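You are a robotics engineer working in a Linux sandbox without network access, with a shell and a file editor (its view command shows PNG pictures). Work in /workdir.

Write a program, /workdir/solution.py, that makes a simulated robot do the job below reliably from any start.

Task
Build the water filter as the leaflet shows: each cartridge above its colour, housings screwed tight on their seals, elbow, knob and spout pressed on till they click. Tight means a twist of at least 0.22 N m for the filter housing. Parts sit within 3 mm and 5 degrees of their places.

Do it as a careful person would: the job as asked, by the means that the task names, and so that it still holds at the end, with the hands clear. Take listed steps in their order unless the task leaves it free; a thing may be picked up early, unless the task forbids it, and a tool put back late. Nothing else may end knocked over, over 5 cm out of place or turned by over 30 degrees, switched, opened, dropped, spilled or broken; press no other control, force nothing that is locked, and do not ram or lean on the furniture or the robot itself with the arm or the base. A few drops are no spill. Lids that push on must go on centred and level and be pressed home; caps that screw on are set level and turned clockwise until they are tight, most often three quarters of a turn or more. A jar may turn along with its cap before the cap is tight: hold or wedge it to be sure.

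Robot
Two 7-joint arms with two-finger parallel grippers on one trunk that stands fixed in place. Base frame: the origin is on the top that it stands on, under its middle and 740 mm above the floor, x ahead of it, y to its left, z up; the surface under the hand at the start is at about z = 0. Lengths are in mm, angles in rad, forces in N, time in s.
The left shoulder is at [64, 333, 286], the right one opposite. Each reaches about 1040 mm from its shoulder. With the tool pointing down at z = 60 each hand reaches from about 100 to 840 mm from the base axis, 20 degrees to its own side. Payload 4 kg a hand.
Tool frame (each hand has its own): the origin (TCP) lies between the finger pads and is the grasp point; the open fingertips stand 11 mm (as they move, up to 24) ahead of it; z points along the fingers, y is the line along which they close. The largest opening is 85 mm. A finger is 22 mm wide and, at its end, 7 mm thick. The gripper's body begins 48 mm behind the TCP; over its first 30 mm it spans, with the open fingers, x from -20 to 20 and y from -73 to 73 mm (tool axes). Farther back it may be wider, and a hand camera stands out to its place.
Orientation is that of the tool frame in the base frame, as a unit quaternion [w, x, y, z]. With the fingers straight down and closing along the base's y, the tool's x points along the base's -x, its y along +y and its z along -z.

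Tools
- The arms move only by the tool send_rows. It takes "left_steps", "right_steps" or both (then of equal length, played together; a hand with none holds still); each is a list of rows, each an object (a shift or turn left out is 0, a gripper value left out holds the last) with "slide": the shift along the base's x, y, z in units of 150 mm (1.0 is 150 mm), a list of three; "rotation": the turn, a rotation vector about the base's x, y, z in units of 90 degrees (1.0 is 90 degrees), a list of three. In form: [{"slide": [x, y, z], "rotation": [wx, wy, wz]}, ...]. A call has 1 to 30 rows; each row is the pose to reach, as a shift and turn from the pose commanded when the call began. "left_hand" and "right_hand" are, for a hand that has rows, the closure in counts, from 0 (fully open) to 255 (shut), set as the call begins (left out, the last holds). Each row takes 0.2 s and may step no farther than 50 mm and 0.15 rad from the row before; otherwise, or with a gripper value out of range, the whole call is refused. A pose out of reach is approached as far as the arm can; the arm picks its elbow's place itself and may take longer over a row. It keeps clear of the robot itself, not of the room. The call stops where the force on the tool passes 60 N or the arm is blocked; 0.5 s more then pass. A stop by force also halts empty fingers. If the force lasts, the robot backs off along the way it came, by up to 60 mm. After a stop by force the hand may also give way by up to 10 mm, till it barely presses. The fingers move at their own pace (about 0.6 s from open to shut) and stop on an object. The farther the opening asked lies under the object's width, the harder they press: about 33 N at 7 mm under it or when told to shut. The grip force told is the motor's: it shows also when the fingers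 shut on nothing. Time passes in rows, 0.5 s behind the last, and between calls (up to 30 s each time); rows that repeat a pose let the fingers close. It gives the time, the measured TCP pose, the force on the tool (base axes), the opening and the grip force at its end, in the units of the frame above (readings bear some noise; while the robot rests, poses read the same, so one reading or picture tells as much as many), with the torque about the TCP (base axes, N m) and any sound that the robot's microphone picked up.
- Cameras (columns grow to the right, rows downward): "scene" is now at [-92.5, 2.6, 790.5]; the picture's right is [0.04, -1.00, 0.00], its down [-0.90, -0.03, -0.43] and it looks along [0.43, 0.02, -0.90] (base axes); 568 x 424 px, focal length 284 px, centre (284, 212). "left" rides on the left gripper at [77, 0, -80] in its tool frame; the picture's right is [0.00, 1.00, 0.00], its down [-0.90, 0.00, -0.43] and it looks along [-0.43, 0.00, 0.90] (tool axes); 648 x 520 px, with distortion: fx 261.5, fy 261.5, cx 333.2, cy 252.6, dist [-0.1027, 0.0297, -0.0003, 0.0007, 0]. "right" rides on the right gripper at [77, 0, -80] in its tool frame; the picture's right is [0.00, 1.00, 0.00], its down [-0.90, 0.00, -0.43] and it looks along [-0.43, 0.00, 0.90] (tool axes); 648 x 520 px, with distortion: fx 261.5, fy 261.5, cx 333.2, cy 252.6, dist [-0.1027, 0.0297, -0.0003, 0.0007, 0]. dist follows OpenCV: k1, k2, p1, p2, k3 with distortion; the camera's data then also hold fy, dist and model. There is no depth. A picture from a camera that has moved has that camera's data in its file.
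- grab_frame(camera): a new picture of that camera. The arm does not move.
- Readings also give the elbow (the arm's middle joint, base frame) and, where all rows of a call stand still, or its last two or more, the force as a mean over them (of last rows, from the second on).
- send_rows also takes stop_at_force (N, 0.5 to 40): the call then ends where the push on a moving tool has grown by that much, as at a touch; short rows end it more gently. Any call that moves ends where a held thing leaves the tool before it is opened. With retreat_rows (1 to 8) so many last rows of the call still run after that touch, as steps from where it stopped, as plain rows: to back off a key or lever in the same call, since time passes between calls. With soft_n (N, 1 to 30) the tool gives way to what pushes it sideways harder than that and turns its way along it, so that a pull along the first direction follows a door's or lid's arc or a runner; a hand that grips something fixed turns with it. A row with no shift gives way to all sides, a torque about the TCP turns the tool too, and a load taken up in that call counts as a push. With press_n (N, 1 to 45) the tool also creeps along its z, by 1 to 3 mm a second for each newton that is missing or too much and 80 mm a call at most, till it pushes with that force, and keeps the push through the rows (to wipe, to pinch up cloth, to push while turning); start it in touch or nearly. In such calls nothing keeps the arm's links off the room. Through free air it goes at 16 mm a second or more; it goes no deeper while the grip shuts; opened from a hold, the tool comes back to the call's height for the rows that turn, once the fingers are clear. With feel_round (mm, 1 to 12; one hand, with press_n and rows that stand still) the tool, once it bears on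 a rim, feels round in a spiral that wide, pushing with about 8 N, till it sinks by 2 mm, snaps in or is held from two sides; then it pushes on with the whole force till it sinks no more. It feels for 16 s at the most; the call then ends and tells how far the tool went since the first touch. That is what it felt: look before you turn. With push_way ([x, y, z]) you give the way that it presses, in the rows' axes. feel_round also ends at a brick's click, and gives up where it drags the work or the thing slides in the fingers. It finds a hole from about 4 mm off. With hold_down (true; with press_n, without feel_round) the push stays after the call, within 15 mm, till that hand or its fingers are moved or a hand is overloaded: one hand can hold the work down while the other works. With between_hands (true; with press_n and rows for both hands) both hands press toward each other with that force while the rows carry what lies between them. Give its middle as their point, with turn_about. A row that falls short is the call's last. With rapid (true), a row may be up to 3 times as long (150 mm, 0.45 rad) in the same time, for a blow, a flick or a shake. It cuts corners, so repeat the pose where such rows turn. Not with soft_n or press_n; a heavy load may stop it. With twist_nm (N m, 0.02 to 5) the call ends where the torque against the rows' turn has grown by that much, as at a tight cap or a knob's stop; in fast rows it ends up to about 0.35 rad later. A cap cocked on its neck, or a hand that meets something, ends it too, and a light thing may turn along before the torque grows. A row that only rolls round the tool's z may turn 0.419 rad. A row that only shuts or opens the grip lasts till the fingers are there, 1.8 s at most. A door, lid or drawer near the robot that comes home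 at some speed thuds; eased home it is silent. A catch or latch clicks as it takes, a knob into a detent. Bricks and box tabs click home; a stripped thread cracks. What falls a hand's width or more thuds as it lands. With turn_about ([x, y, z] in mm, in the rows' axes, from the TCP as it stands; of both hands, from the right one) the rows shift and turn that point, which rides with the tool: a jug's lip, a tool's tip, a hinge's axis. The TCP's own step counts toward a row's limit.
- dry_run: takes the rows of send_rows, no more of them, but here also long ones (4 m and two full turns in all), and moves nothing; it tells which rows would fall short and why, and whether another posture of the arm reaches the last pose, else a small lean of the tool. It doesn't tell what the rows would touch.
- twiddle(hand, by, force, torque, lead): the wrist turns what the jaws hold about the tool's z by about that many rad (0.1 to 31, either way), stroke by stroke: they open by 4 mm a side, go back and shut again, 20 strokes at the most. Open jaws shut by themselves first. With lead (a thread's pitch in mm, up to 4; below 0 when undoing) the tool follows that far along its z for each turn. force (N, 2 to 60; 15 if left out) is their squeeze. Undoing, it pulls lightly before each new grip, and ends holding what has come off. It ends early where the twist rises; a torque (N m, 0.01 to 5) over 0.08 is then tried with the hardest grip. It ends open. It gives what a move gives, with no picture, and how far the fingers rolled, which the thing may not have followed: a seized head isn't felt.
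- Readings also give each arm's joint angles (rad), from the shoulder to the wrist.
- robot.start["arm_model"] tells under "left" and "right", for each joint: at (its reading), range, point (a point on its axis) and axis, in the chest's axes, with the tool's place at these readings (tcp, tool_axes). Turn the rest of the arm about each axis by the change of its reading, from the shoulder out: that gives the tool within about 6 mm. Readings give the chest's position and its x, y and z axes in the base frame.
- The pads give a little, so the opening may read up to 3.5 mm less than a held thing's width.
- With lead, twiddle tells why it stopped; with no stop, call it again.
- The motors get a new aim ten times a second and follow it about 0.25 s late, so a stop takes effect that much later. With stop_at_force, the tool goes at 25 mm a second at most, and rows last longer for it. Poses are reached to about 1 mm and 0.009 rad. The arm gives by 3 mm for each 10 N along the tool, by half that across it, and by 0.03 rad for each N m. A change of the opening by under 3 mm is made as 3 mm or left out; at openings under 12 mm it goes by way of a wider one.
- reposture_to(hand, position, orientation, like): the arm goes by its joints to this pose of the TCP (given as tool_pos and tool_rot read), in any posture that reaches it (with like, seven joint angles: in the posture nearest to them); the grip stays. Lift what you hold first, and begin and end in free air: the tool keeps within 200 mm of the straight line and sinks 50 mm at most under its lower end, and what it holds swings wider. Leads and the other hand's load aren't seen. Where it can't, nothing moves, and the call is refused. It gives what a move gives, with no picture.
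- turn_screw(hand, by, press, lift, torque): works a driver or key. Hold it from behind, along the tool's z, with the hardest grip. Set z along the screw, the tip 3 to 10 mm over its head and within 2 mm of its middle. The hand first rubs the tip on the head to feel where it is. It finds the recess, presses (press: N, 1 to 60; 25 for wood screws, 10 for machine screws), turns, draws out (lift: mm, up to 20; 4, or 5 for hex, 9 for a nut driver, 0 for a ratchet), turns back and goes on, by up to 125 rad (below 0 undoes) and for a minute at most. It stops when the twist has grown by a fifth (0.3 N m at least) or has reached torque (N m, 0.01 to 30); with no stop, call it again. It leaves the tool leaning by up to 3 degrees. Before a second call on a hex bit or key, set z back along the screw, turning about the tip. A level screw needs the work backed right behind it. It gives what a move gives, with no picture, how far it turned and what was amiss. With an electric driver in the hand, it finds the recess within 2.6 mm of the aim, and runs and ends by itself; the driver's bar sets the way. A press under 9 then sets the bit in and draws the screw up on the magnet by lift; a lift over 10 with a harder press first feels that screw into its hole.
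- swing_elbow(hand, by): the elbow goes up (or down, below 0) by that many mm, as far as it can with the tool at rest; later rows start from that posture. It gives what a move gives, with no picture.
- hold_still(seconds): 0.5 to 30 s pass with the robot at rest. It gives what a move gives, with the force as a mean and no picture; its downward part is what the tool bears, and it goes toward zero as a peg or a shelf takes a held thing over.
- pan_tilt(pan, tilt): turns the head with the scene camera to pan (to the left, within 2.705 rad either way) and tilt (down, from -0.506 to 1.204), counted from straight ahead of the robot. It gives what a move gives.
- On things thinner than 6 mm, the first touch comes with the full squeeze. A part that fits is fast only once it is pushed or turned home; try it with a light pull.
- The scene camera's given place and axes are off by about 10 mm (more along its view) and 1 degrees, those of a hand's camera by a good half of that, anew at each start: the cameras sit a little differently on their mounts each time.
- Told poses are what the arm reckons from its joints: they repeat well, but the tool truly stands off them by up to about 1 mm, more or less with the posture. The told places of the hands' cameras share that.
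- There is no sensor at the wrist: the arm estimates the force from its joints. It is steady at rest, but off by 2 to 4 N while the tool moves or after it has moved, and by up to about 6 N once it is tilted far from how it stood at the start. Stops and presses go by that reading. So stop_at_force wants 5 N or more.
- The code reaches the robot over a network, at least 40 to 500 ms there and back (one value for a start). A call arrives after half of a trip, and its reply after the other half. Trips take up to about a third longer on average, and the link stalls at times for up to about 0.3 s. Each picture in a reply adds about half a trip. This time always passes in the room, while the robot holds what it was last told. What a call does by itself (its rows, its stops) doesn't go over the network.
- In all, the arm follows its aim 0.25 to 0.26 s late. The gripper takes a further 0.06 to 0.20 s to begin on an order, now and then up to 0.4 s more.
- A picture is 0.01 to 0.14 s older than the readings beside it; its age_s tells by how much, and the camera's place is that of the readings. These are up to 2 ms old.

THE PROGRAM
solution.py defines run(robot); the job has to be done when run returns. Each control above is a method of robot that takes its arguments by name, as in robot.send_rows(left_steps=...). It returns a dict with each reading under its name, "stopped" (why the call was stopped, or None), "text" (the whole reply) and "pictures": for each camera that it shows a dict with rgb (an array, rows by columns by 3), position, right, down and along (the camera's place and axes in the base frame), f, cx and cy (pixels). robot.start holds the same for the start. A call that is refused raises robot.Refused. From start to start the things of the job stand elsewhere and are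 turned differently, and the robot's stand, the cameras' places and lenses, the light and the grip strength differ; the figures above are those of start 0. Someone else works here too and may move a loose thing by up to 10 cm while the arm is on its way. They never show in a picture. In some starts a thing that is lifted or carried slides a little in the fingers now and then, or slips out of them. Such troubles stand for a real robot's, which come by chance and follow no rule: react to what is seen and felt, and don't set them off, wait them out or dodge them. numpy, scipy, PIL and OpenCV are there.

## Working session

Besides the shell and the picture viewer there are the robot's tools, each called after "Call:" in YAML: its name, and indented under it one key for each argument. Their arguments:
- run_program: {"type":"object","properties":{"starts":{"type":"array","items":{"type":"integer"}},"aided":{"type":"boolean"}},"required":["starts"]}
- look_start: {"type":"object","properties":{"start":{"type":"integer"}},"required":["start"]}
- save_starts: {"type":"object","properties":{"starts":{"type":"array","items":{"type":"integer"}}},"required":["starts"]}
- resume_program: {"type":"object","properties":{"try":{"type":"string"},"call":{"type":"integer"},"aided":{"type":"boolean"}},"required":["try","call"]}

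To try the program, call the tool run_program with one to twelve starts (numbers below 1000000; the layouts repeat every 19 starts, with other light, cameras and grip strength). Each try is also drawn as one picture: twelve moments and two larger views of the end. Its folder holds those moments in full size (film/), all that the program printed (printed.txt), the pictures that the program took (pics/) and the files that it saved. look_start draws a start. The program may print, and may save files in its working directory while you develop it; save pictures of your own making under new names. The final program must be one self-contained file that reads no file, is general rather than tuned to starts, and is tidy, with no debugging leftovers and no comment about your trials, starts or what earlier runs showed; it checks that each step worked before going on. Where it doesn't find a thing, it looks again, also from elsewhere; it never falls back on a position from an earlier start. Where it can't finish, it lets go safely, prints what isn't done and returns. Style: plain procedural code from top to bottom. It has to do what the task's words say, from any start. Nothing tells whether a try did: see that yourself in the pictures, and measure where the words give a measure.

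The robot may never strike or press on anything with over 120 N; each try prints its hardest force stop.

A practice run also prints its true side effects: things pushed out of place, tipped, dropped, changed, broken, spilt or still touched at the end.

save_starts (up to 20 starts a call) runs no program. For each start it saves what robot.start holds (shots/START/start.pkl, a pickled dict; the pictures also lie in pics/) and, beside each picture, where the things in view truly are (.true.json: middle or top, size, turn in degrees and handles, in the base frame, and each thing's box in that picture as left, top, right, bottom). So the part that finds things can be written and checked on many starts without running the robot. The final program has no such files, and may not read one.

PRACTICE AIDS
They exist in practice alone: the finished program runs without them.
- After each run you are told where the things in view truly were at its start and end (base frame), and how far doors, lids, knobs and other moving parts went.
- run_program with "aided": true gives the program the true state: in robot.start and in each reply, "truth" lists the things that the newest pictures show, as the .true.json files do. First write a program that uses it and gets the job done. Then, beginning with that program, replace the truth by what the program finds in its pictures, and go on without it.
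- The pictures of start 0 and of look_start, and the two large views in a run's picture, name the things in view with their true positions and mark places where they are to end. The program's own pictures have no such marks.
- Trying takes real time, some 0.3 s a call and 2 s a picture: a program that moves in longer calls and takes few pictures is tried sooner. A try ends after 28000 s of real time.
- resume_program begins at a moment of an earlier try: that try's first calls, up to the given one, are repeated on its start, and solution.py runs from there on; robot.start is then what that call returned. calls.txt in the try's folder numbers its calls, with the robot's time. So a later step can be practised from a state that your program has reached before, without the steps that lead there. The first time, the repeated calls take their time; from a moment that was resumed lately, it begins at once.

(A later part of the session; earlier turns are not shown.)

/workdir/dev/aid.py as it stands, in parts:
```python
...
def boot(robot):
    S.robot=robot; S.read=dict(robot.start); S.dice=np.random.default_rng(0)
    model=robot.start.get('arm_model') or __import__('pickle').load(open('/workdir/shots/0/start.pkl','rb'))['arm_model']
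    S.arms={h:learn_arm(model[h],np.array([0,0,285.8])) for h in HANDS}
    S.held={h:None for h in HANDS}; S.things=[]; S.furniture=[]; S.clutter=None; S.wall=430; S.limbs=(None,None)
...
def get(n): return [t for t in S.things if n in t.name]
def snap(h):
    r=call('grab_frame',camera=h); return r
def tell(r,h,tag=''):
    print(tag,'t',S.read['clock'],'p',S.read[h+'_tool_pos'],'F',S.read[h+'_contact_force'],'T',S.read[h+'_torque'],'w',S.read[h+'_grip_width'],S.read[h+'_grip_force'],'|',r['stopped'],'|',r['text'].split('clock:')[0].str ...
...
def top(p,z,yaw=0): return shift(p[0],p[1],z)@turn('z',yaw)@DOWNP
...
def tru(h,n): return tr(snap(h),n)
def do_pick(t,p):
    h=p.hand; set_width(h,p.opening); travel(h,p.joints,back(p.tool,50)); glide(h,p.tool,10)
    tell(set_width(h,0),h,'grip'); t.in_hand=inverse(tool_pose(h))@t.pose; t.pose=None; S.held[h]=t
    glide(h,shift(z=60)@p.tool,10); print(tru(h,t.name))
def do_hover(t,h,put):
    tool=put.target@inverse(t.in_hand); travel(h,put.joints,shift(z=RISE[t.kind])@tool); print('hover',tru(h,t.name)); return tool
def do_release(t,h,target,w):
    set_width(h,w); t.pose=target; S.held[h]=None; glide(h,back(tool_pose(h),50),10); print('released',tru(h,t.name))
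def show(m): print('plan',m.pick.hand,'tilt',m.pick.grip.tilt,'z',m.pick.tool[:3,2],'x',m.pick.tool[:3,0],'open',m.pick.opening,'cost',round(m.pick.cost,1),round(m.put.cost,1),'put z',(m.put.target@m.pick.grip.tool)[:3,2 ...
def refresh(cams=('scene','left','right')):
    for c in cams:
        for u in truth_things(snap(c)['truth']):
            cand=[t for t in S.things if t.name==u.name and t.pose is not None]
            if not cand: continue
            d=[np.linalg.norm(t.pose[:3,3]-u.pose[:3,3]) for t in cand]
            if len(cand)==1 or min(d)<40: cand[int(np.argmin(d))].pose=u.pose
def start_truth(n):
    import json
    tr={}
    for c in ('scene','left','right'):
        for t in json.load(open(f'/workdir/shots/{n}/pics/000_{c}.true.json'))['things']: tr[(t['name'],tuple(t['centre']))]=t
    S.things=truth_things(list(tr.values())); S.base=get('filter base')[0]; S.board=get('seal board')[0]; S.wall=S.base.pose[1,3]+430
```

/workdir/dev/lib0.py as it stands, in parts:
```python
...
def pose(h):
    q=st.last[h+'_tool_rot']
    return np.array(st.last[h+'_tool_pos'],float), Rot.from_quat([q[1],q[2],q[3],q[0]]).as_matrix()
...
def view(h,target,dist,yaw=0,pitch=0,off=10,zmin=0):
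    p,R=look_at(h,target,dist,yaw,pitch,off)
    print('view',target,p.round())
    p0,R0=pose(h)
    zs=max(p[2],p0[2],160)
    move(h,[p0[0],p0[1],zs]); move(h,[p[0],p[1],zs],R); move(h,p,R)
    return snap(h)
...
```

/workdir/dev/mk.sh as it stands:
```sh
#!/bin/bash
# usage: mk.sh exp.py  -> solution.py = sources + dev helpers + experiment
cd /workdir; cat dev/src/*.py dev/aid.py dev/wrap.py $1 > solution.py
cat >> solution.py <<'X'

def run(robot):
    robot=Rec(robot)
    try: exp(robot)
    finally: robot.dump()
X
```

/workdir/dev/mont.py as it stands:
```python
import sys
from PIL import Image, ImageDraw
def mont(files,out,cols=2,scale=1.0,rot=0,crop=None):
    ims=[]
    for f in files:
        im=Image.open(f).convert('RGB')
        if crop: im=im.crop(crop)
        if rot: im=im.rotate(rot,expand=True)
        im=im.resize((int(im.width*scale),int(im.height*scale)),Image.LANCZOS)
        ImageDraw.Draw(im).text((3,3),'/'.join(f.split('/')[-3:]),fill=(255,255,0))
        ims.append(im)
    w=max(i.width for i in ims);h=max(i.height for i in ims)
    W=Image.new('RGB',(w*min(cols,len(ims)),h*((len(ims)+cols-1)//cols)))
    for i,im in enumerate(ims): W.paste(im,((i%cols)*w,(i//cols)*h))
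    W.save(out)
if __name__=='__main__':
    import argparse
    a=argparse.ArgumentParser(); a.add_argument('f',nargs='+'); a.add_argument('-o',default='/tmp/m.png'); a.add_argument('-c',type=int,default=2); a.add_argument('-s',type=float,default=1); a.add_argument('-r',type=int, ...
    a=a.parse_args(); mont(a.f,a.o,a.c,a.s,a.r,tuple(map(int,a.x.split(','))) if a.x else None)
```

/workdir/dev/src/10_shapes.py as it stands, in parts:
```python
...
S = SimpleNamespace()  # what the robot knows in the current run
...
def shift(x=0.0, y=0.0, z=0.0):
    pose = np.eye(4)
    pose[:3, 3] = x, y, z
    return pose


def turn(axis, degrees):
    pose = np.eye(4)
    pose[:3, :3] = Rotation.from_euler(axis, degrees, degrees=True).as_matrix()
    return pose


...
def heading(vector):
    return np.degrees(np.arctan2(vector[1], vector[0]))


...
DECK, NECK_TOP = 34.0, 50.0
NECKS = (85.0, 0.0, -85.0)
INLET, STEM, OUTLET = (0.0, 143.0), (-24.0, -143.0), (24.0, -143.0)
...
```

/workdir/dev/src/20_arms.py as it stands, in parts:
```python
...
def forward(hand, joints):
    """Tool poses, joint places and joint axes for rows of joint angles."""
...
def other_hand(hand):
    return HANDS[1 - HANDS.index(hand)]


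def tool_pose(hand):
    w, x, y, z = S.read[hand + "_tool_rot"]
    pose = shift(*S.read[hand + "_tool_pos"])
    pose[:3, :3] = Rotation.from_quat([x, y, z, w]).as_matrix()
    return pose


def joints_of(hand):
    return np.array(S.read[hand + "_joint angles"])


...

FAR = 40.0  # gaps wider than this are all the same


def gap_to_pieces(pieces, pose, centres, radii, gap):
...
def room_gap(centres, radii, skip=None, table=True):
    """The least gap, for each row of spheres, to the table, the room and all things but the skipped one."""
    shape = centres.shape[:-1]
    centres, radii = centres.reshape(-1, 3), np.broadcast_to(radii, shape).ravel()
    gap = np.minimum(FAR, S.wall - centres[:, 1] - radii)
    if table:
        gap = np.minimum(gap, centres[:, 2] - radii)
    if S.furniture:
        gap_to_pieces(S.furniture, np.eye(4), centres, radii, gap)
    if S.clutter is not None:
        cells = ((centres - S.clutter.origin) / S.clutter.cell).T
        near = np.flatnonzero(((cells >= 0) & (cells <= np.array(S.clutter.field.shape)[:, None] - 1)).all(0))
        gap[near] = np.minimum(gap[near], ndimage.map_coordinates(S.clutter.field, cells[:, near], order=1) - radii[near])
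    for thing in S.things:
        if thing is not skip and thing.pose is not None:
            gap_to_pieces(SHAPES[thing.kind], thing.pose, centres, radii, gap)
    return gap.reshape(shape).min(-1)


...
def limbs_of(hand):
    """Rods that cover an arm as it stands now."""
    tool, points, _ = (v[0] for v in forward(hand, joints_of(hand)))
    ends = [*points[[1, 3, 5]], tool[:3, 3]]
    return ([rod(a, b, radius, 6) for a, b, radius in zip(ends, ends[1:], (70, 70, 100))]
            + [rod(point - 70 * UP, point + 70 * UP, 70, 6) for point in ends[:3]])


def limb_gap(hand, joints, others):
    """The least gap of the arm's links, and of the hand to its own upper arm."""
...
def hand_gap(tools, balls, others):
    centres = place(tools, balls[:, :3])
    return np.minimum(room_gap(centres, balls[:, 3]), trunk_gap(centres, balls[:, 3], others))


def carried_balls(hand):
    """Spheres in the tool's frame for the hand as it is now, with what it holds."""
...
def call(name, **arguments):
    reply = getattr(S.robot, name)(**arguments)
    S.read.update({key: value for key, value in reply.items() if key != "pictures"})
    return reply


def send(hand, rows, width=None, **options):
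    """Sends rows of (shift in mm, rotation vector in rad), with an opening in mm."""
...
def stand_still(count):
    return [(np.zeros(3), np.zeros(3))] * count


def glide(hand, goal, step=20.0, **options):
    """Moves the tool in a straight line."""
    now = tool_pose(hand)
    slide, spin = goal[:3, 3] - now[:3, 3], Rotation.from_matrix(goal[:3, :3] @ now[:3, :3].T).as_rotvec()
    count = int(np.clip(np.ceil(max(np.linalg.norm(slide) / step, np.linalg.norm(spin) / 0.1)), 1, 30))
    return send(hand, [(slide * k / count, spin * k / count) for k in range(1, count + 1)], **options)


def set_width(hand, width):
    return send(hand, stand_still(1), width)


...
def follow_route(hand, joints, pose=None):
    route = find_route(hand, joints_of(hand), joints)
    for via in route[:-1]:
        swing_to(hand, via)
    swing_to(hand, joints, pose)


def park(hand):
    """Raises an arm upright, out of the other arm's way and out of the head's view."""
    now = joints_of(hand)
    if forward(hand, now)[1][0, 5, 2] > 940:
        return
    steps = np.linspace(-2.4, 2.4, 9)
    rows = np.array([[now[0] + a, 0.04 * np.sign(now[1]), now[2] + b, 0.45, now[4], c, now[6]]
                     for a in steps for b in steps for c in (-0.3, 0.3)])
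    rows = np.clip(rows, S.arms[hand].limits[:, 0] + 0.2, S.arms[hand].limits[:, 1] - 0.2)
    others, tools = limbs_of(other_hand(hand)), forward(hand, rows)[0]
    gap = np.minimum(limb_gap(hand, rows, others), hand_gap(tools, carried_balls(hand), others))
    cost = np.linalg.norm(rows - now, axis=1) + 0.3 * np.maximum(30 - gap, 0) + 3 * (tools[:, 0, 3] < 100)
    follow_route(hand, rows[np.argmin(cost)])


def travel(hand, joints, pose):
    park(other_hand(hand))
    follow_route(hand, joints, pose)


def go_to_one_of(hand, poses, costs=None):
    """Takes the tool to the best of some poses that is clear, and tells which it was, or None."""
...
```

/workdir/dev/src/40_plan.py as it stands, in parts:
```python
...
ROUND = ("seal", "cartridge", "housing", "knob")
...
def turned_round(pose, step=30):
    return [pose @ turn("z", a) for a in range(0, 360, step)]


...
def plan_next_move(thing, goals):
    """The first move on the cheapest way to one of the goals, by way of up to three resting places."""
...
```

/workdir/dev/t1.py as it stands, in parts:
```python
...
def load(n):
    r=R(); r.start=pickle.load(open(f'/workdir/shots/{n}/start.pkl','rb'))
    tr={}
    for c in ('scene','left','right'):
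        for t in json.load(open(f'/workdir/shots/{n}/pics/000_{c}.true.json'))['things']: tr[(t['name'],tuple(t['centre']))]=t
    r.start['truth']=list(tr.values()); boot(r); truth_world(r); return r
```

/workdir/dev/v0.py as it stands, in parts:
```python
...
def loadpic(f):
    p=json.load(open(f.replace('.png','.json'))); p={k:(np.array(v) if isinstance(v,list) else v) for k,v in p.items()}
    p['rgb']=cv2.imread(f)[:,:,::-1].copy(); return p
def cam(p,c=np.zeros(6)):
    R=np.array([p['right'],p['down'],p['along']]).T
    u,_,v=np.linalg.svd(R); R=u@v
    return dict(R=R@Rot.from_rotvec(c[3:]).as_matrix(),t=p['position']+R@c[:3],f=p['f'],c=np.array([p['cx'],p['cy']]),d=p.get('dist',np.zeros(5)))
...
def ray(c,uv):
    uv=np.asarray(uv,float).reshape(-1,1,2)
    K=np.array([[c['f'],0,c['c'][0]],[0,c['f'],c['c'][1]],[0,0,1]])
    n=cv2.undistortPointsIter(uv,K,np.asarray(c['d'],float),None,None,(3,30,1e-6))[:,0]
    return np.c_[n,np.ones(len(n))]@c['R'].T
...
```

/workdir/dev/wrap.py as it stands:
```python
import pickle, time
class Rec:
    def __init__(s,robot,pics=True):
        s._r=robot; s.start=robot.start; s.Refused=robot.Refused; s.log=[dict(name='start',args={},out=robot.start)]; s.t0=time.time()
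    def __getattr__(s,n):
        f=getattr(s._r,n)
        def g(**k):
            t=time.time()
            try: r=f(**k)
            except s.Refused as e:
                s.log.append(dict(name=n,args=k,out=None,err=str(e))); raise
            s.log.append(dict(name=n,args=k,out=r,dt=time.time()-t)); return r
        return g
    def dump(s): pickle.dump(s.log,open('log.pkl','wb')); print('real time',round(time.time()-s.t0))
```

Call:
resume_program:
  try: "012_start0"
  call: 87
  aided: true

```text
start 0: the program ran to its end; ended at 244 s after 42 calls; force stops 0; side effects: wf housing1 is still touched; picture: runs/014_start0/film.png
truly, at the start (base frame, mm): housing seal middle [253.0, 78.0, 19.0], turned -89.0 degrees; sediment cartridge middle [411.0, -310.0, 40.0], turned 155.0 degrees; housing seal middle [254.0, -7.0, 19.0], turned -89.0 degrees; carbon cartridge middle [97.0, 16.0, 40.0], turned 74.0 degrees; housing seal middle [255.0, -92.0, 19.0], turned -89.0 degrees; mineral cartridge middle [263.0, -244.0, 40.0], turned -15.0 degrees; filter housing middle [437.0, 371.0, 26.0], turned -2.0 degrees; filter housing middle [345.0, 261.0, 26.0], turned 100.0 degrees; filter housing middle [239.0, 303.0, 26.0], turned 94.0 degrees; inlet elbow middle [169.0, -48.0, 8.0], turned 158.0 degrees; valve knob middle [473.0, -189.0, 12.0], turned 31.0 degrees; swivel spout middle [452.0, -253.0, 9.0], turned -77.0 degrees; filter base middle [365.0, 10.0, 25.0], turned -90.0 degrees; seal board middle [254.0, -7.0, 12.0], turned -89.0 degrees; filter leaflet middle [610.0, 123.0, 133.0], turned -87.0 degrees; tap cover middle [400.0, -385.0, 19.0], turned -90.0 degrees
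truly, at the end (base frame, mm): housing seal middle [365.0, 95.0, 37.0], turned -92.0 degrees; sediment cartridge middle [366.0, 95.0, 74.0], turned -160.0 degrees; housing seal middle [365.0, 9.0, 37.0], turned -91.0 degrees; carbon cartridge middle [365.0, 11.0, 74.0], turned 134.0 degrees; housing seal middle [366.0, -74.0, 37.0], turned -90.0 degrees; mineral cartridge middle [365.0, -75.0, 74.0], turned 15.0 degrees; filter housing middle [437.0, 371.0, 26.0], turned -2.0 degrees; filter housing middle [365.0, 95.0, 91.0], turned -29.0 degrees; filter housing middle [239.0, 303.0, 26.0], turned 94.0 degrees; inlet elbow middle [169.0, -48.0, 8.0], turned 158.0 degrees; valve knob middle [473.0, -189.0, 12.0], turned 31.0 degrees; swivel spout middle [452.0, -253.0, 9.0], turned -77.0 degrees; filter base middle [365.0, 10.0, 25.0], turned -90.0 degrees; seal board middle [254.0, -7.0, 12.0], turned -89.0 degrees; filter leaflet middle [610.0, 123.0, 133.0], turned -87.0 degrees
plan right tilt 75 z [ 0.3  -0.24 -0.92] x [-0.1   0.95 -0.28] open 64.0 cost 6.3 7.2 put z [-0.25  0.93 -0.26]
took 3.4 False [ 475. -120.    0.] [0. 0. 1.]
grip t 187.3 p [339.2, 278.4, 34.3] F [0.6, -1.5, 1.5] T [0.18, 0.31, 0.16] w 50.4 32.2 | None |  []
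[([437.0, 371.0, 26.0], -2.0, 92, [-2.0, 54.0]), ([345.0, 261.0, 86.0], 76.0, 92, [58.0, 115.0]), ([239.0, 303.0, 26.0], 94.0, 92, [-2.0, 54.0])]
hover [([437.0, 371.0, 26.0], -2.0, 92, [-2.0, 54.0]), ([475.0, -121.0, 153.0], -59.0, 1, [106.0, 199.0]), ([239.0, 303.0, 26.0], 94.0, 92, [-2.0, 54.0])]
down t 209.9 p [477.5, -129.8, 62.4] F [-2.1, 1.4, 4.1] T [-0.02, 0.03, 0.14] w 50.4 32.4 | None |  []
[([437.0, 371.0, 26.0], -2.0, 92, [-2.0, 54.0]), ([475.0, -122.0, 46.0], -59.0, 1, [0.0, 93.0]), ([239.0, 303.0, 26.0], 94.0, 92, [-2.0, 54.0])]
released [([437.0, 371.0, 26.0], -2.0, 92, [-2.0, 54.0]), ([475.0, -121.0, 46.0], -59.0, 0, [0.0, 92.0]), ([239.0, 303.0, 26.0], 94.0, 92, [-2.0, 54.0])]
plan right tilt 0 z [ 0.  0. -1.] x [-1.  0. -0.] open 73.0 cost 0.7 0.7 put z [ 0.  0. -1.]
took 0.9 True [367.  95.  39.] [0. 0. 1.]
grip t 228.7 p [475.4, -120.2, 84.9] F [-0.3, -0.9, 2.1] T [0.14, -0.1, 0.02] w 50.8 32.6 | None |  []
[([437.0, 371.0, 26.0], -2.0, 92, [-2.0, 54.0]), ([475.0, -122.0, 106.0], -60.0, 1, [59.0, 152.0]), ([239.0, 303.0, 26.0], 94.0, 92, [-2.0, 54.0])]
hover [([437.0, 371.0, 26.0], -2.0, 92, [-2.0, 54.0]), ([367.0, 95.0, 190.0], -29.0, 0, [144.0, 236.0]), ([239.0, 303.0, 26.0], 94.0, 92, [-2.0, 54.0])]
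[([437.0, 371.0, 26.0], -2.0, 92, [-2.0, 54.0]), ([367.0, 95.0, 107.0], -29.0, 0, [61.0, 153.0]), ([239.0, 303.0, 26.0], 94.0, 92, [-2.0, 54.0])]
down t 242.8 p [365.0, 96.0, 130.3] F [-2.9, -0.9, 0.9] T [0.1, 0.18, 0.16] w 50.8 32.6 | stopped in row 12 (right hand): the force on the tool changed by as much as was asked; the commanded pose now lies on the row's line, as far along as the tool got |  []
[([437.0, 371.0, 26.0], -2.0, 92, [-2.0, 54.0]), ([365.0, 95.0, 91.0], -29.0, 0, [45.0, 137.0]), ([239.0, 303.0, 26.0], 94.0, 92, [-2.0, 54.0])]
real time 45
```

```bash
cd /workdir; cat > dev/e5.py <<'E'
def exp(robot):
    boot(robot); h='right'
    def H(): return [x for x in tru(h,'filter housing') if x[2]<45]
    for i in range(6):
        r=call('twiddle',hand=h,by=3.0,force=30,torque=0.35,lead=3); tell(r,h,'tw'); print(H()); 
        if i==0: print(r.keys()); print(r['text'])
        if r['stopped']: print(r['text']); break
E
bash dev/mk.sh dev/e5.py; tail -2 runs/014_start0/calls.txt; python3 dev/mont.py runs/014_start0/pics/0*_scene.png $(ls runs/014_start0/pics/*right.png | tail -8) -c 4 -s 0.75 -o /tmp/a.png
```

```text
128 242.8 s send_rows
129 243.2 s grab_frameTraceback (most recent call last):
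  File "/workdir/dev/mont.py", line 19, in <module>
    a=a.parse_args(); mont(a.f,a.o,a.c,a.s,a.r,tuple(map(int,a.x.split(','))) if a.x else None)
                      ~~~~^^^^^^^^^^^^^^^^^^^^^^^^^^^^^^^^^^^^^^^^^^^^^^^^^^^^^^^^^^^^^^^^^^^^^
  File "/workdir/dev/mont.py", line 6, in mont
    im=Image.open(f).convert('RGB')
       ~~~~~~~~~~^^^
    fp = builtins.open(filename, "rb")
FileNotFoundError: [Errno 2] No such file or directory: 'runs/014_start0/pics/0*_scene.png'
```

View /tmp/a.png

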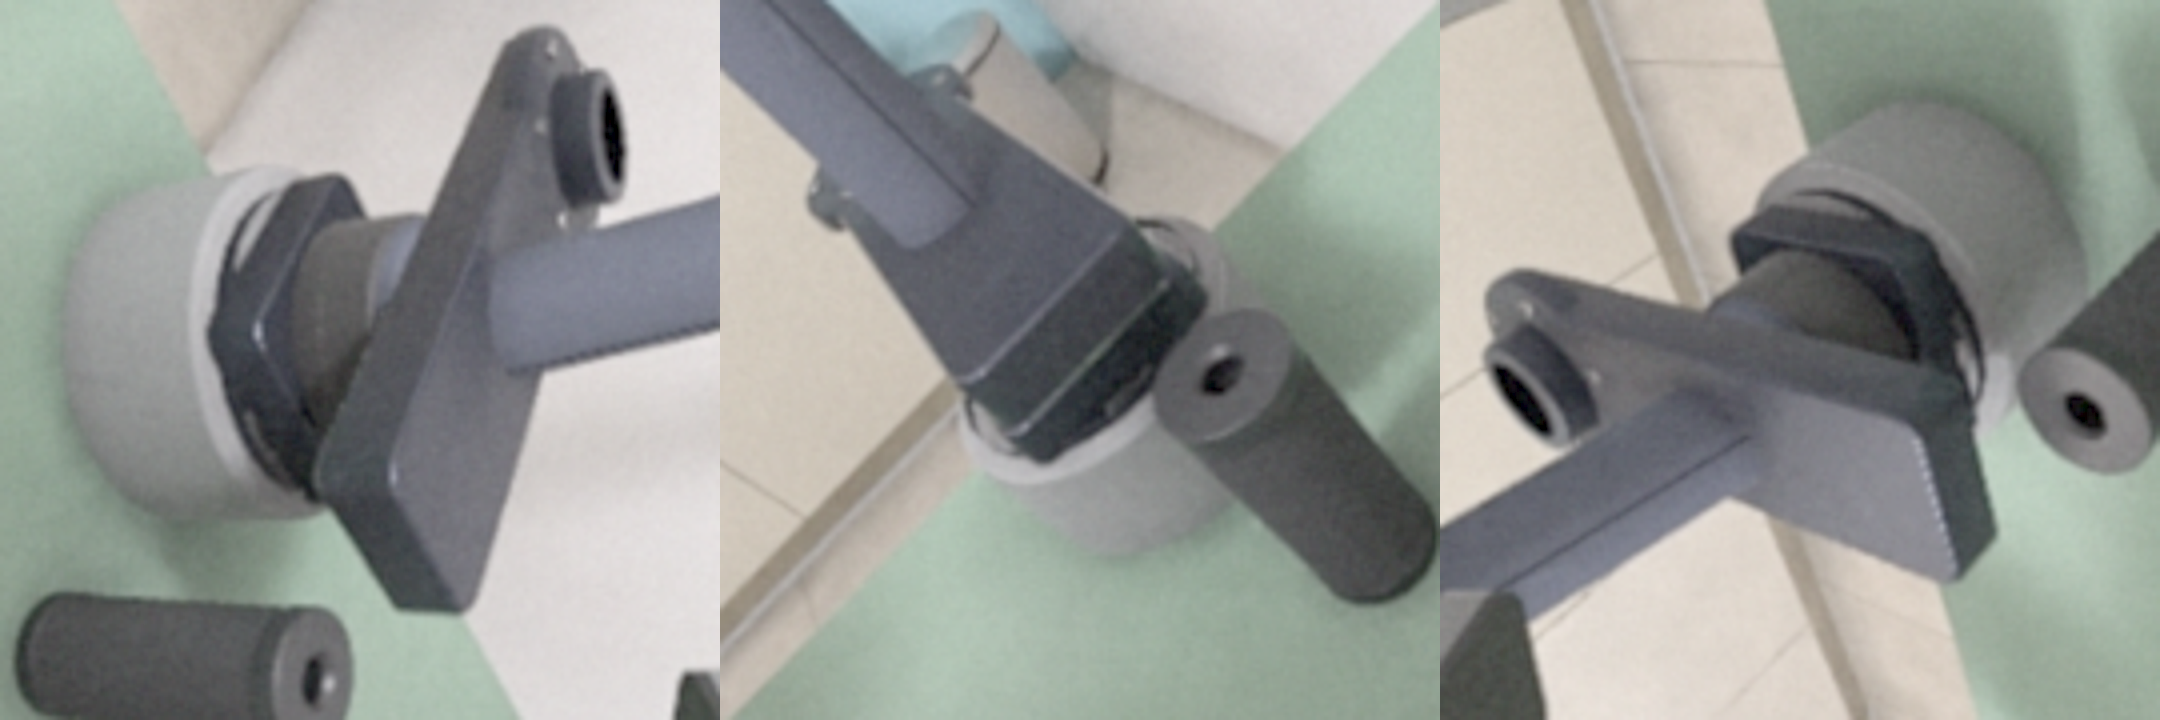

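```bash
cd /workdir; python3 dev/mont.py $(ls runs/014_start0/pics/*_scene.png | tail -1) $(ls runs/014_start0/pics/*right.png | tail -7) -c 4 -s 0.7 -o /tmp/a.png
```

```text
(no output)
```

View /tmp/a.png

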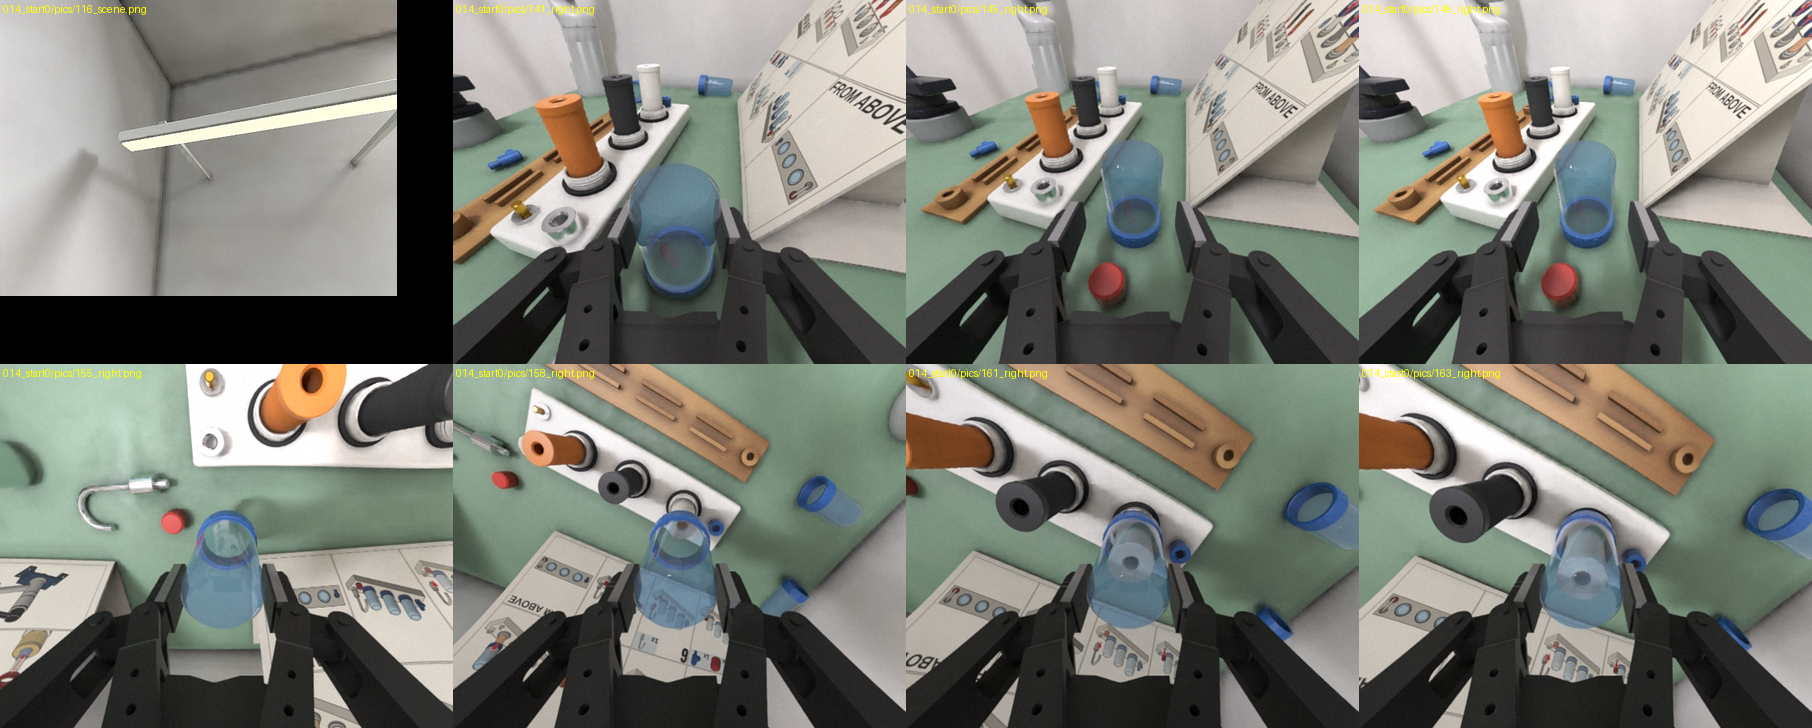

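Call:
resume_program:
  try: "014_start0"
  call: 129
  aided: true

```text
start 0: the program ran to its end; ended at 340 s after 10 calls; force stops 0; side effects: none; picture: runs/015_start0/film.png
truly, at the start (base frame, mm): housing seal middle [253.0, 78.0, 19.0], turned -89.0 degrees; sediment cartridge middle [411.0, -310.0, 40.0], turned 155.0 degrees; housing seal middle [254.0, -7.0, 19.0], turned -89.0 degrees; carbon cartridge middle [97.0, 16.0, 40.0], turned 74.0 degrees; housing seal middle [255.0, -92.0, 19.0], turned -89.0 degrees; mineral cartridge middle [263.0, -244.0, 40.0], turned -15.0 degrees; filter housing middle [437.0, 371.0, 26.0], turned -2.0 degrees; filter housing middle [345.0, 261.0, 26.0], turned 100.0 degrees; filter housing middle [239.0, 303.0, 26.0], turned 94.0 degrees; inlet elbow middle [169.0, -48.0, 8.0], turned 158.0 degrees; valve knob middle [473.0, -189.0, 12.0], turned 31.0 degrees; swivel spout middle [452.0, -253.0, 9.0], turned -77.0 degrees; filter base middle [365.0, 10.0, 25.0], turned -90.0 degrees; seal board middle [254.0, -7.0, 12.0], turned -89.0 degrees; filter leaflet middle [610.0, 123.0, 133.0], turned -87.0 degrees; tap cover middle [400.0, -385.0, 19.0], turned -90.0 degrees
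truly, at the end (base frame, mm): housing seal middle [365.0, 96.0, 36.0], turned -92.0 degrees; sediment cartridge middle [366.0, 95.0, 74.0], turned -160.0 degrees; housing seal middle [365.0, 9.0, 37.0], turned -91.0 degrees; carbon cartridge middle [365.0, 11.0, 74.0], turned 134.0 degrees; housing seal middle [366.0, -74.0, 37.0], turned -90.0 degrees; mineral cartridge middle [365.0, -74.0, 74.0], turned 15.0 degrees; filter housing middle [437.0, 371.0, 26.0], turned -2.0 degrees; filter housing middle [365.0, 95.0, 85.0], turned -41.0 degrees; filter housing middle [239.0, 303.0, 26.0], turned 94.0 degrees; inlet elbow middle [169.0, -48.0, 8.0], turned 158.0 degrees; valve knob middle [473.0, -189.0, 12.0], turned 31.0 degrees; swivel spout middle [452.0, -253.0, 9.0], turned -77.0 degrees; filter base middle [365.0, 10.0, 25.0], turned -90.0 degrees; seal board middle [254.0, -7.0, 12.0], turned -89.0 degrees; filter leaflet middle [610.0, 123.0, 133.0], turned -87.0 degrees
 axes', 'head pan, tilt', 'fingers rolled', 'strokes', 'truth', 'pictures'])
clock: 252.6
left_tool_pos: [381.9, 144.5, 1213.6]
left_tool_rot: [0.935, 0.199, 0.293, 0.018]
left_contact_force: [5.9, 2.0, 4.0]
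left_mean force: [5.88, 2.08, 4.03]
left_torque: [0.34, -0.23, -0.52]
left_grip_width: 85.2
left_grip_force: 0.0
left_joint angles: [1.517, 0.023, 1.199, 0.494, -0.66, 0.253, -2.091]
left_elbow: [70.1, 315.1, 706.1]
right_tool_pos: [366.6, 95.5, 128.6]
right_tool_rot: [0.003, 0.945, 0.327, 0.0]
right_contact_force: [0.9, -0.7, 0.6]
right_mean force: [0.17, -0.82, 0.46]
right_torque: [0.14, 0.29, -0.03]
right_grip_width: 64.0
right_grip_force: 0.0
right_joint angles: [0.958, 0.679, 0.019, 1.482, -0.009, 0.984, -0.271]
right_elbow: [216.1, -117.0, 613.2]
chest position: [-0.1, -0.0, 285.8]
chest axes: [[1.0, 0.0, -0.0001], [0.0, 1.0, 0.0], [0.0001, 0.0, 1.0]]
head pan, tilt: [0.002, 1.131]
fingers rolled: 3.002
strokes: 2
tw t 262.6 p [364.7, 94.9, 127.4] F [1.5, -0.4, 0.0] T [0.08, 0.29, 0.09] w 74.8 0.1 | None |  []
[([365.0, 95.0, 88.0], -13.0, 0, [42.0, 134.0])]
tw t 288.9 p [365.8, 95.5, 126.6] F [0.6, -0.5, 0.4] T [0.17, 0.13, 0.06] w 74.8 0.0 | None |  []
[([365.0, 95.0, 87.0], 174.0, 0, [41.0, 133.0])]
tw t 315.5 p [366.0, 95.9, 125.7] F [0.1, -0.5, 0.2] T [0.03, 0.07, -0.07] w 74.8 0.1 | None |  []
[([365.0, 95.0, 85.0], 2.0, 0, [39.0, 131.0])]
tw t 339.4 p [366.1, 96.5, 124.4] F [1.4, 0.0, 1.0] T [0.07, 0.35, 0.0] w 74.8 0.1 | the twist at the wrist rose to the torque asked for |  []
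[([365.0, 95.0, 85.0], -41.0, 0, [39.0, 131.0])]
clock: 339.4
left_tool_pos: [382.2, 144.5, 1213.6]
left_tool_rot: [0.935, 0.199, 0.293, 0.02]
left_contact_force: [5.1, 1.4, 4.1]
left_mean force: [5.04, 1.49, 3.6]
left_torque: [0.45, -0.24, -0.43]
left_grip_width: 85.2
left_grip_force: 0.0
left_joint angles: [1.511, 0.024, 1.199, 0.492, -0.661, 0.255, -2.093]
left_elbow: [70.1, 314.1, 706.1]
right_tool_pos: [366.1, 96.5, 124.4]
right_tool_rot: [0.0, 0.985, 0.173, 0.001]
right_contact_force: [1.4, 0.0, 1.0]
right_mean force: [1.29, 0.17, 0.97]
right_torque: [0.07, 0.35, 0.0]
right_grip_width: 74.8
right_grip_force: 0.1
right_joint angles: [0.934, 0.682, -0.021, 1.491, 0.016, 0.967, -0.611]
right_elbow: [222.1, -119.8, 612.1]
chest position: [-0.1, -0.0, 285.8]
chest axes: [[1.0, 0.0, -0.0001], [0.0, 1.0, 0.0], [0.0001, 0.0, 1.0]]
head pan, tilt: [0.002, 1.131]
fingers rolled: 0.698
strokes: 3
stopped: the twist at the wrist rose to the torque asked for
real time 69
```

```bash
cd /workdir
cat > dev/e5.py <<'E'
def exp(robot):
    boot(robot); h='right'; start_truth(0)
    def H(): return [x for x in tru(h,'filter housing') if x[2]<45]
    set_width(h,0)
    for i in range(14):
        r=send(h,[(np.zeros(3),np.array([0,0,-0.04]))]*4)
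        r2=[call('hold_still',seconds=.5)[h+'_torque'][2] for _ in range(4)]
        print(round(heading(tool_pose(h)[:3,0]),1),r[h+'_torque'][2],r2,H(),r['stopped'],[k for k in r if k not in S.robot.start])
        if abs(np.mean(r2))>1.6: break
    set_width(h,70); glide(h,shift(z=100)@tool_pose(h))
    for p in ((400,100,600),(400,-250,600)):
        go_to_one_of(h,[shift(*p)@turn('y',a)@turn('z',b) for a in (45,60) for b in (0,)]); snap(h)
E
bash dev/mk.sh dev/e5.py; tail -2 runs/015_start0/calls.txt
```

```text
138 339.4 s twiddle
139 339.8 s grab_frame
```

Call:
resume_program:
  try: "015_start0"
  call: 139
  aided: true

```text
start 0: the program ran to its end; ended at 468 s after 91 calls; force stops 0; side effects: none; picture: runs/016_start0/film.png
truly, at the start (base frame, mm): housing seal middle [253.0, 78.0, 19.0], turned -89.0 degrees; sediment cartridge middle [411.0, -310.0, 40.0], turned 155.0 degrees; housing seal middle [254.0, -7.0, 19.0], turned -89.0 degrees; carbon cartridge middle [97.0, 16.0, 40.0], turned 74.0 degrees; housing seal middle [255.0, -92.0, 19.0], turned -89.0 degrees; mineral cartridge middle [263.0, -244.0, 40.0], turned -15.0 degrees; filter housing middle [437.0, 371.0, 26.0], turned -2.0 degrees; filter housing middle [345.0, 261.0, 26.0], turned 100.0 degrees; filter housing middle [239.0, 303.0, 26.0], turned 94.0 degrees; inlet elbow middle [169.0, -48.0, 8.0], turned 158.0 degrees; valve knob middle [473.0, -189.0, 12.0], turned 31.0 degrees; swivel spout middle [452.0, -253.0, 9.0], turned -77.0 degrees; filter base middle [365.0, 10.0, 25.0], turned -90.0 degrees; seal board middle [254.0, -7.0, 12.0], turned -89.0 degrees; filter leaflet middle [610.0, 123.0, 133.0], turned -87.0 degrees; tap cover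 middle [400.0, -385.0, 19.0], turned -90.0 degrees
truly, at the end (base frame, mm): filter housing middle [437.0, 371.0, 26.0], turned -2.0 degrees; filter housing middle [239.0, 303.0, 26.0], turned 94.0 degrees; inlet elbow middle [169.0, -48.0, 8.0], turned 158.0 degrees; valve knob middle [473.0, -189.0, 12.0], turned 31.0 degrees; swivel spout middle [452.0, -253.0, 9.0], turned -77.0 degrees
5.0], -42.0, 0, [39.0, 131.0])] None ['left_mean force', 'right_mean force', "right joints allow a turn about the tool's z of"]
15.2 0.24 [0.35, 0.31, -0.06, 0.18] [([365.0, 95.0, 85.0], -42.0, 0, [39.0, 131.0])] None ['left_mean force', 'right_mean force', "right joints allow a turn about the tool's z of"]
13.2 0.58 [0.13, 0.42, -0.46, -0.42] [([365.0, 95.0, 85.0], -42.0, 0, [39.0, 131.0])] None ['left_mean force', 'right_mean force', "right joints allow a turn about the tool's z of"]
10.9 0.37 [0.16, -0.39, -0.18, -0.43] [([365.0, 95.0, 85.0], -42.0, 0, [39.0, 131.0])] None ['left_mean force', 'right_mean force', "right joints allow a turn about the tool's z of"]
7.9 0.51 [0.24, 0.11, -0.05, -0.38] [([365.0, 95.0, 85.0], -42.0, 0, [39.0, 131.0])] None ['left_mean force', 'right_mean force', "right joints allow a turn about the tool's z of"]
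6.0 -0.17 [-0.41, -0.74, -0.27, -0.65] [([365.0, 95.0, 85.0], -42.0, 0, [39.0, 131.0])] None ['left_mean force', 'right_mean force', "right joints allow a turn about the tool's z of"]
3.9 -0.16 [-0.6, -0.32, -0.06, -0.65] [([367.0, 95.0, 85.0], -42.0, 0, [39.0, 131.0])] None ['left_mean force', 'right_mean force', "right joints allow a turn about the tool's z of"]
1.7 0.4 [-0.01, 0.13, 0.46, 0.19] [([367.0, 95.0, 85.0], -42.0, 0, [39.0, 131.0])] None ['left_mean force', 'right_mean force', "right joints allow a turn about the tool's z of"]
-0.1 0.5 [0.34, 0.33, 0.16, 0.03] [([367.0, 95.0, 85.0], -42.0, 0, [39.0, 131.0])] None ['left_mean force', 'right_mean force', "right joints allow a turn about the tool's z of"]
-2.5 0.66 [0.18, 0.17, 0.38, 0.57] [([367.0, 95.0, 85.0], -43.0, 0, [39.0, 131.0])] None ['left_mean force', 'right_mean force', "right joints allow a turn about the tool's z of"]
-5.2 0.62 [0.11, 0.26, 0.16, -0.07] [([367.0, 95.0, 85.0], -43.0, 0, [39.0, 131.0])] None ['left_mean force', 'right_mean force', "right joints allow a turn about the tool's z of"]
-7.3 0.66 [-0.03, 0.02, 0.25, -0.3] [([367.0, 95.0, 85.0], -43.0, 0, [39.0, 131.0])] None ['left_mean force', 'right_mean force', "right joints allow a turn about the tool's z of"]
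-10.0 0.64 [0.19, -0.18, 0.0, -0.02] [([367.0, 95.0, 85.0], -43.0, 0, [39.0, 131.0])] None ['left_mean force', 'right_mean force', "right joints allow a turn about the tool's z of"]
-12.1 0.42 [-0.09, 0.11, 0.38, 0.32] [([367.0, 95.0, 85.0], -43.0, 0, [39.0, 131.0])] None ['left_mean force', 'right_mean force', "right joints allow a turn about the tool's z of"]
real time 130
```

```bash
cd /workdir; python3 dev/mont.py $(ls runs/014_start0/pics/*_scene.png | tail -1) $(ls runs/016_start0/pics/*right.png | tail -2) -c 3 -s 1 -o /tmp/a.png
```

```text
(no output)
```

View /tmp/a.png

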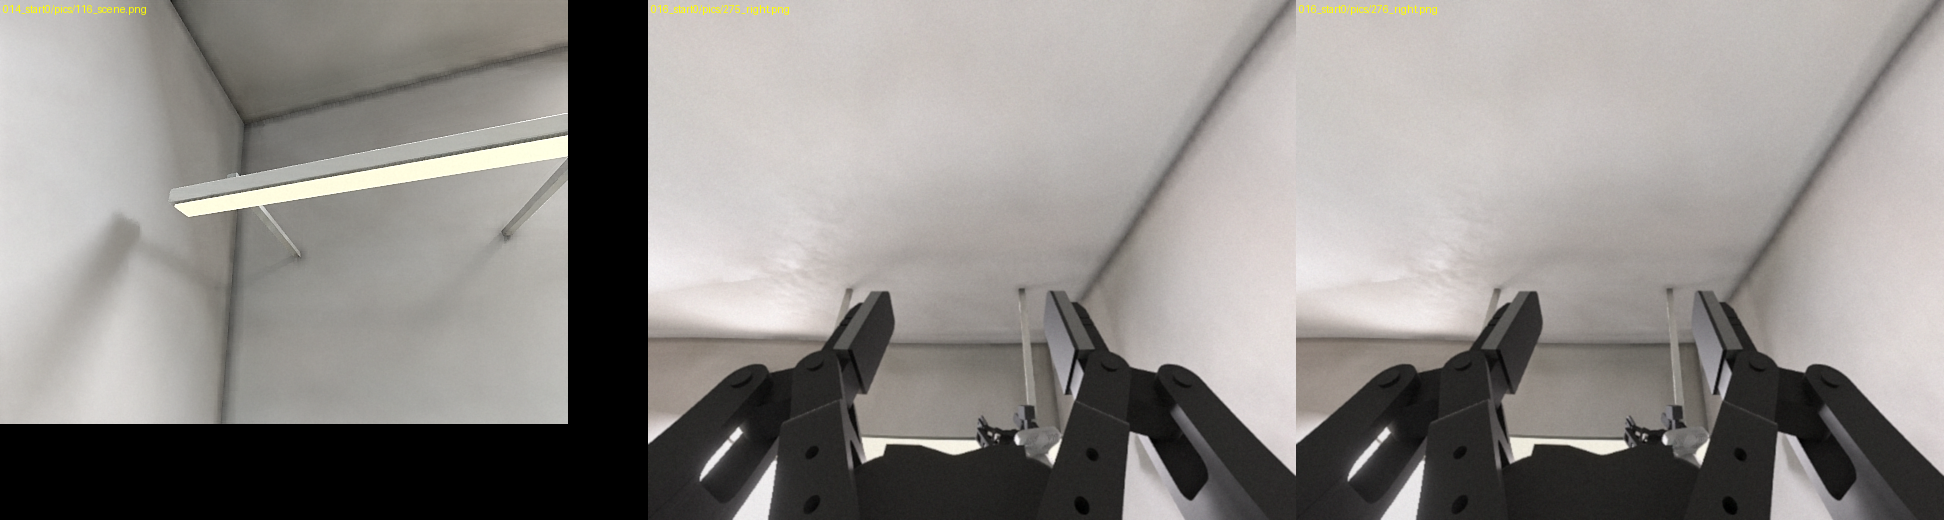

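```bash
cd /workdir; cat > /tmp/t.py <<'E'
exec(open('dev/v0.py').read())
A=cam(loadpic('runs/014_start0/pics/116_scene.png')); Bc=cam(loadpic('runs/016_start0/pics/275_right.png'),np.array([6.87,5.67,3.45,.0211,-.0036,.009]))
def tri(*obs):
    M0=np.zeros((3,3)); b=np.zeros(3)
    for c,uv in obs:
        d=ray(c,[uv])[0]; d/=np.linalg.norm(d); M=np.eye(3)-np.outer(d,d); M0+=M; b+=M@c['t']
    return np.linalg.solve(M0,b)
p=tri((A,(299,256)),(Bc,(374,288))); q=tri((A,(505,236)),(Bc,(201,289))); print(p,q)
for uv in ((234,176),(170,192),(188,216),(567,115),(567,157),(245,124)):
    d=ray(A,[uv])[0]; print(uv,A['t']+d*(p[2]-A['t'][2])/d[2], A['t']+d*(p[2]-40-A['t'][2])/d[2])
d=ray(A,[(245,124)])[0]; print('ceiling corner',A['t']+d*(p[0]-A['t'][0])/d[0])
d=ray(A,[(223,420)])[0]; print('wall corner',A['t']+d*(p[0]-A['t'][0])/d[0])
L=pickle.load(open('runs/016_start0/log.pkl','rb'))
print([ (t['centre'],t['yaw']) for l in L if l['name']=='grab_frame' for t in l['out']['truth'] if t['name']=='filter base'])
E
python3 /tmp/t.py; head -2 runs/016_start0/printed.txt
```

```text
[ 771.02  236.96 1262.61] [ 766.22 -338.12 1255.71]
(234, 176) [ 307.3   243.99 1262.61] [ 257.81  216.1  1222.61]
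(170, 192) [ 319.    394.55 1262.61] [ 268.03  347.57 1222.61]
(188, 216) [ 421.94  420.73 1262.61] [ 357.92  370.43 1222.61]
(567, 115) [ 314.07 -275.72 1262.61] [ 263.72 -237.74 1222.61]
(567, 157) [ 426.5  -325.53 1262.61] [ 361.9  -281.24 1222.61]
(245, 124) [ 193.32  170.35 1262.61] [ 158.27  151.79 1222.61]
ceiling corner [ 771.02  476.31 1921.98]
wall corner [771.02 462.58 820.  ]
[([365.0, 10.0, 25.0], -90.0), ([365.0, 10.0, 25.0], -90.0), ([365.0, 10.0, 25.0], -90.0), ([365.0, 10.0, 25.0], -90.0), ([365.0, 10.0, 25.0], -90.0), ([365.0, 10.0, 25.0], -90.0), ([366.0, 10.0, 25.0], -91.0), ([366.0, 10.0, 25.0], -91.0), ([366.0, 10.0, 25.0], -91.0), ([366.0, 10.0, 25.0], -91.0), ([366.0, 10.0, 25.0], -91.0), ([366.0, 10.0, 25.0], -91.0), ([366.0, 10.0, 25.0], -91.0), ([366.0, 10.0, 25.0], -91.0)]
17.8 0.72 [0.55, 0.22, -0.22, -0.14] [([365.0, 95.0, 85.0], -42.0, 0, [39.0, 131.0])] None ['left_mean force', 'right_mean force', "right joints allow a turn about the tool's z of"]
15.2 0.24 [0.35, 0.31, -0.06, 0.18] [([365.0, 95.0, 85.0], -42.0, 0, [39.0, 131.0])] None ['left_mean force', 'right_mean force', "right joints allow a turn about the tool's z of"]
```

```bash
cd /workdir
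python3 - <<'E'
p='/workdir/dev/src/20_arms.py'; s=open(p).read()
s=s.replace("    gap = np.minimum(FAR, S.wall - centres[:, 1] - radii)\n","    gap = np.minimum(FAR, np.minimum(S.wall - centres[:, 1], CEILING - centres[:, 2]) - radii)\n")
s=s.replace("FAR = 40.0  # gaps wider than this are all the same\n","FAR = 40.0  # gaps wider than this are all the same\nCEILING = 1150.0  # a lamp hangs over the table\n")
a=s.index('def park'); b=s.index('def travel')
s=s[:a]+'''def park(hand):
    """Raises an arm upright, out of the other arm's way and out of the head's view."""
    now, limits = joints_of(hand), S.arms[hand].limits
    if forward(hand, now)[1][0, 5, 2] > 930:
        return
    steps = np.linspace(-2.4, 2.4, 9)
    rows = np.array([[now[0] + a, 0.04 * np.sign(now[1]), now[2] + b, 0.6, now[4] + c, bend, now[6]]
                     for a in steps for b in steps[2:-2] for c in steps[2:-2] for bend in (-1.3, 1.3)])
    rows = np.clip(rows, limits[:, 0] + 0.2, limits[:, 1] - 0.2)
    others, tools = limbs_of(other_hand(hand)), forward(hand, rows)[0]
    gap = np.minimum(limb_gap(hand, rows, others), hand_gap(tools, carried_balls(hand), others))
    inward = np.maximum(200 - tools[:, 1, 3] * (1 if hand == "left" else -1), 0)
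    cost = np.linalg.norm(rows - now, axis=1) + 0.3 * (FAR - gap) + 0.01 * inward + 0.02 * np.maximum(900 - tools[:, 2, 3], 0)
    follow_route(hand, rows[np.argmin(cost)])


'''+s[b:]
open(p,'w').write(s)
E
cat >> dev/aid.py <<'E'
def stage(t,goals):
    while True:
        t0=time.time(); m=plan_next_move(t,goals); show(m); print('took',round(time.time()-t0,1),m.last,m.put.target[:3,3],m.put.target[:3,2]); h=m.pick.hand
        do_pick(t,m.pick); tool=do_hover(t,h,m.put)
        if m.last: return h,tool,m
        glide(h,shift(z=18)@tool,10); tell(glide(h,shift(z=-4)@tool,2,stop_at_force=8),h,'down'); print(tru(h,t.name))
        if S.read[h+'_tool_pos'][2]>tool[2,3]+5: tell(send(h,stand_still(10),press_n=12,feel_round=5,push_way=[0,0,-1]),h,'feel'); print(tru(h,t.name))
        do_release(t,h,m.put.target,m.pick.grip.width+12)
        if t.kind in ROUND: refresh([h])
def setup(robot):
    boot(robot); start_truth(0); B=S.base.pose
    for i,t in enumerate(sorted(get('housing seal'),key=lambda t:-t.pose[1,3])): t.pose=B@shift(0,NECKS[i],DECK)
    for i,n in enumerate(('sediment','carbon','mineral')): get(n)[0].pose=B@shift(0,NECKS[i],DECK)
    return B
E
cat > dev/e5.py <<'E'
def exp(robot):
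    B=setup(robot); h='right'
    sorted(get('filter housing'),key=lambda t:t.pose[1,3])[0].pose=B@shift(0,85,39)
    glide(h,shift(z=60)@tool_pose(h))
    global CEILING; CEILING=1400; follow_route('left',joints_of('left')+[0,0,0,.2,0,1,0]); CEILING=1150
    t=get('knob')[0]
    go_to_one_of(h,[top(t.pose[:3,3],45,y) for y in (0,90,180,-90)]); snap(h)
    go_to_one_of(h,[top((341,-133),85,y) for y in (90,)]); snap(h)
    goal=B@shift(*STEM,40)
    h,tool,m=stage(t,turned_round(goal))
    glide(h,shift(z=18)@tool,10); print(tru(h,t.name))
    tell(glide(h,shift(z=-8)@tool,2,stop_at_force=6),h,'down'); print(tru(h,t.name))
    for f in (10,20,30):
        r=send(h,stand_still(8),press_n=f); tell(r,h,'press'); print(tru(h,t.name),{k:v for k,v in r.items() if k not in S.robot.start and 'mean' not in k})
    do_release(t,h,goal,40)
E
bash dev/mk.sh dev/e5.py
```

```text
(no output)
```

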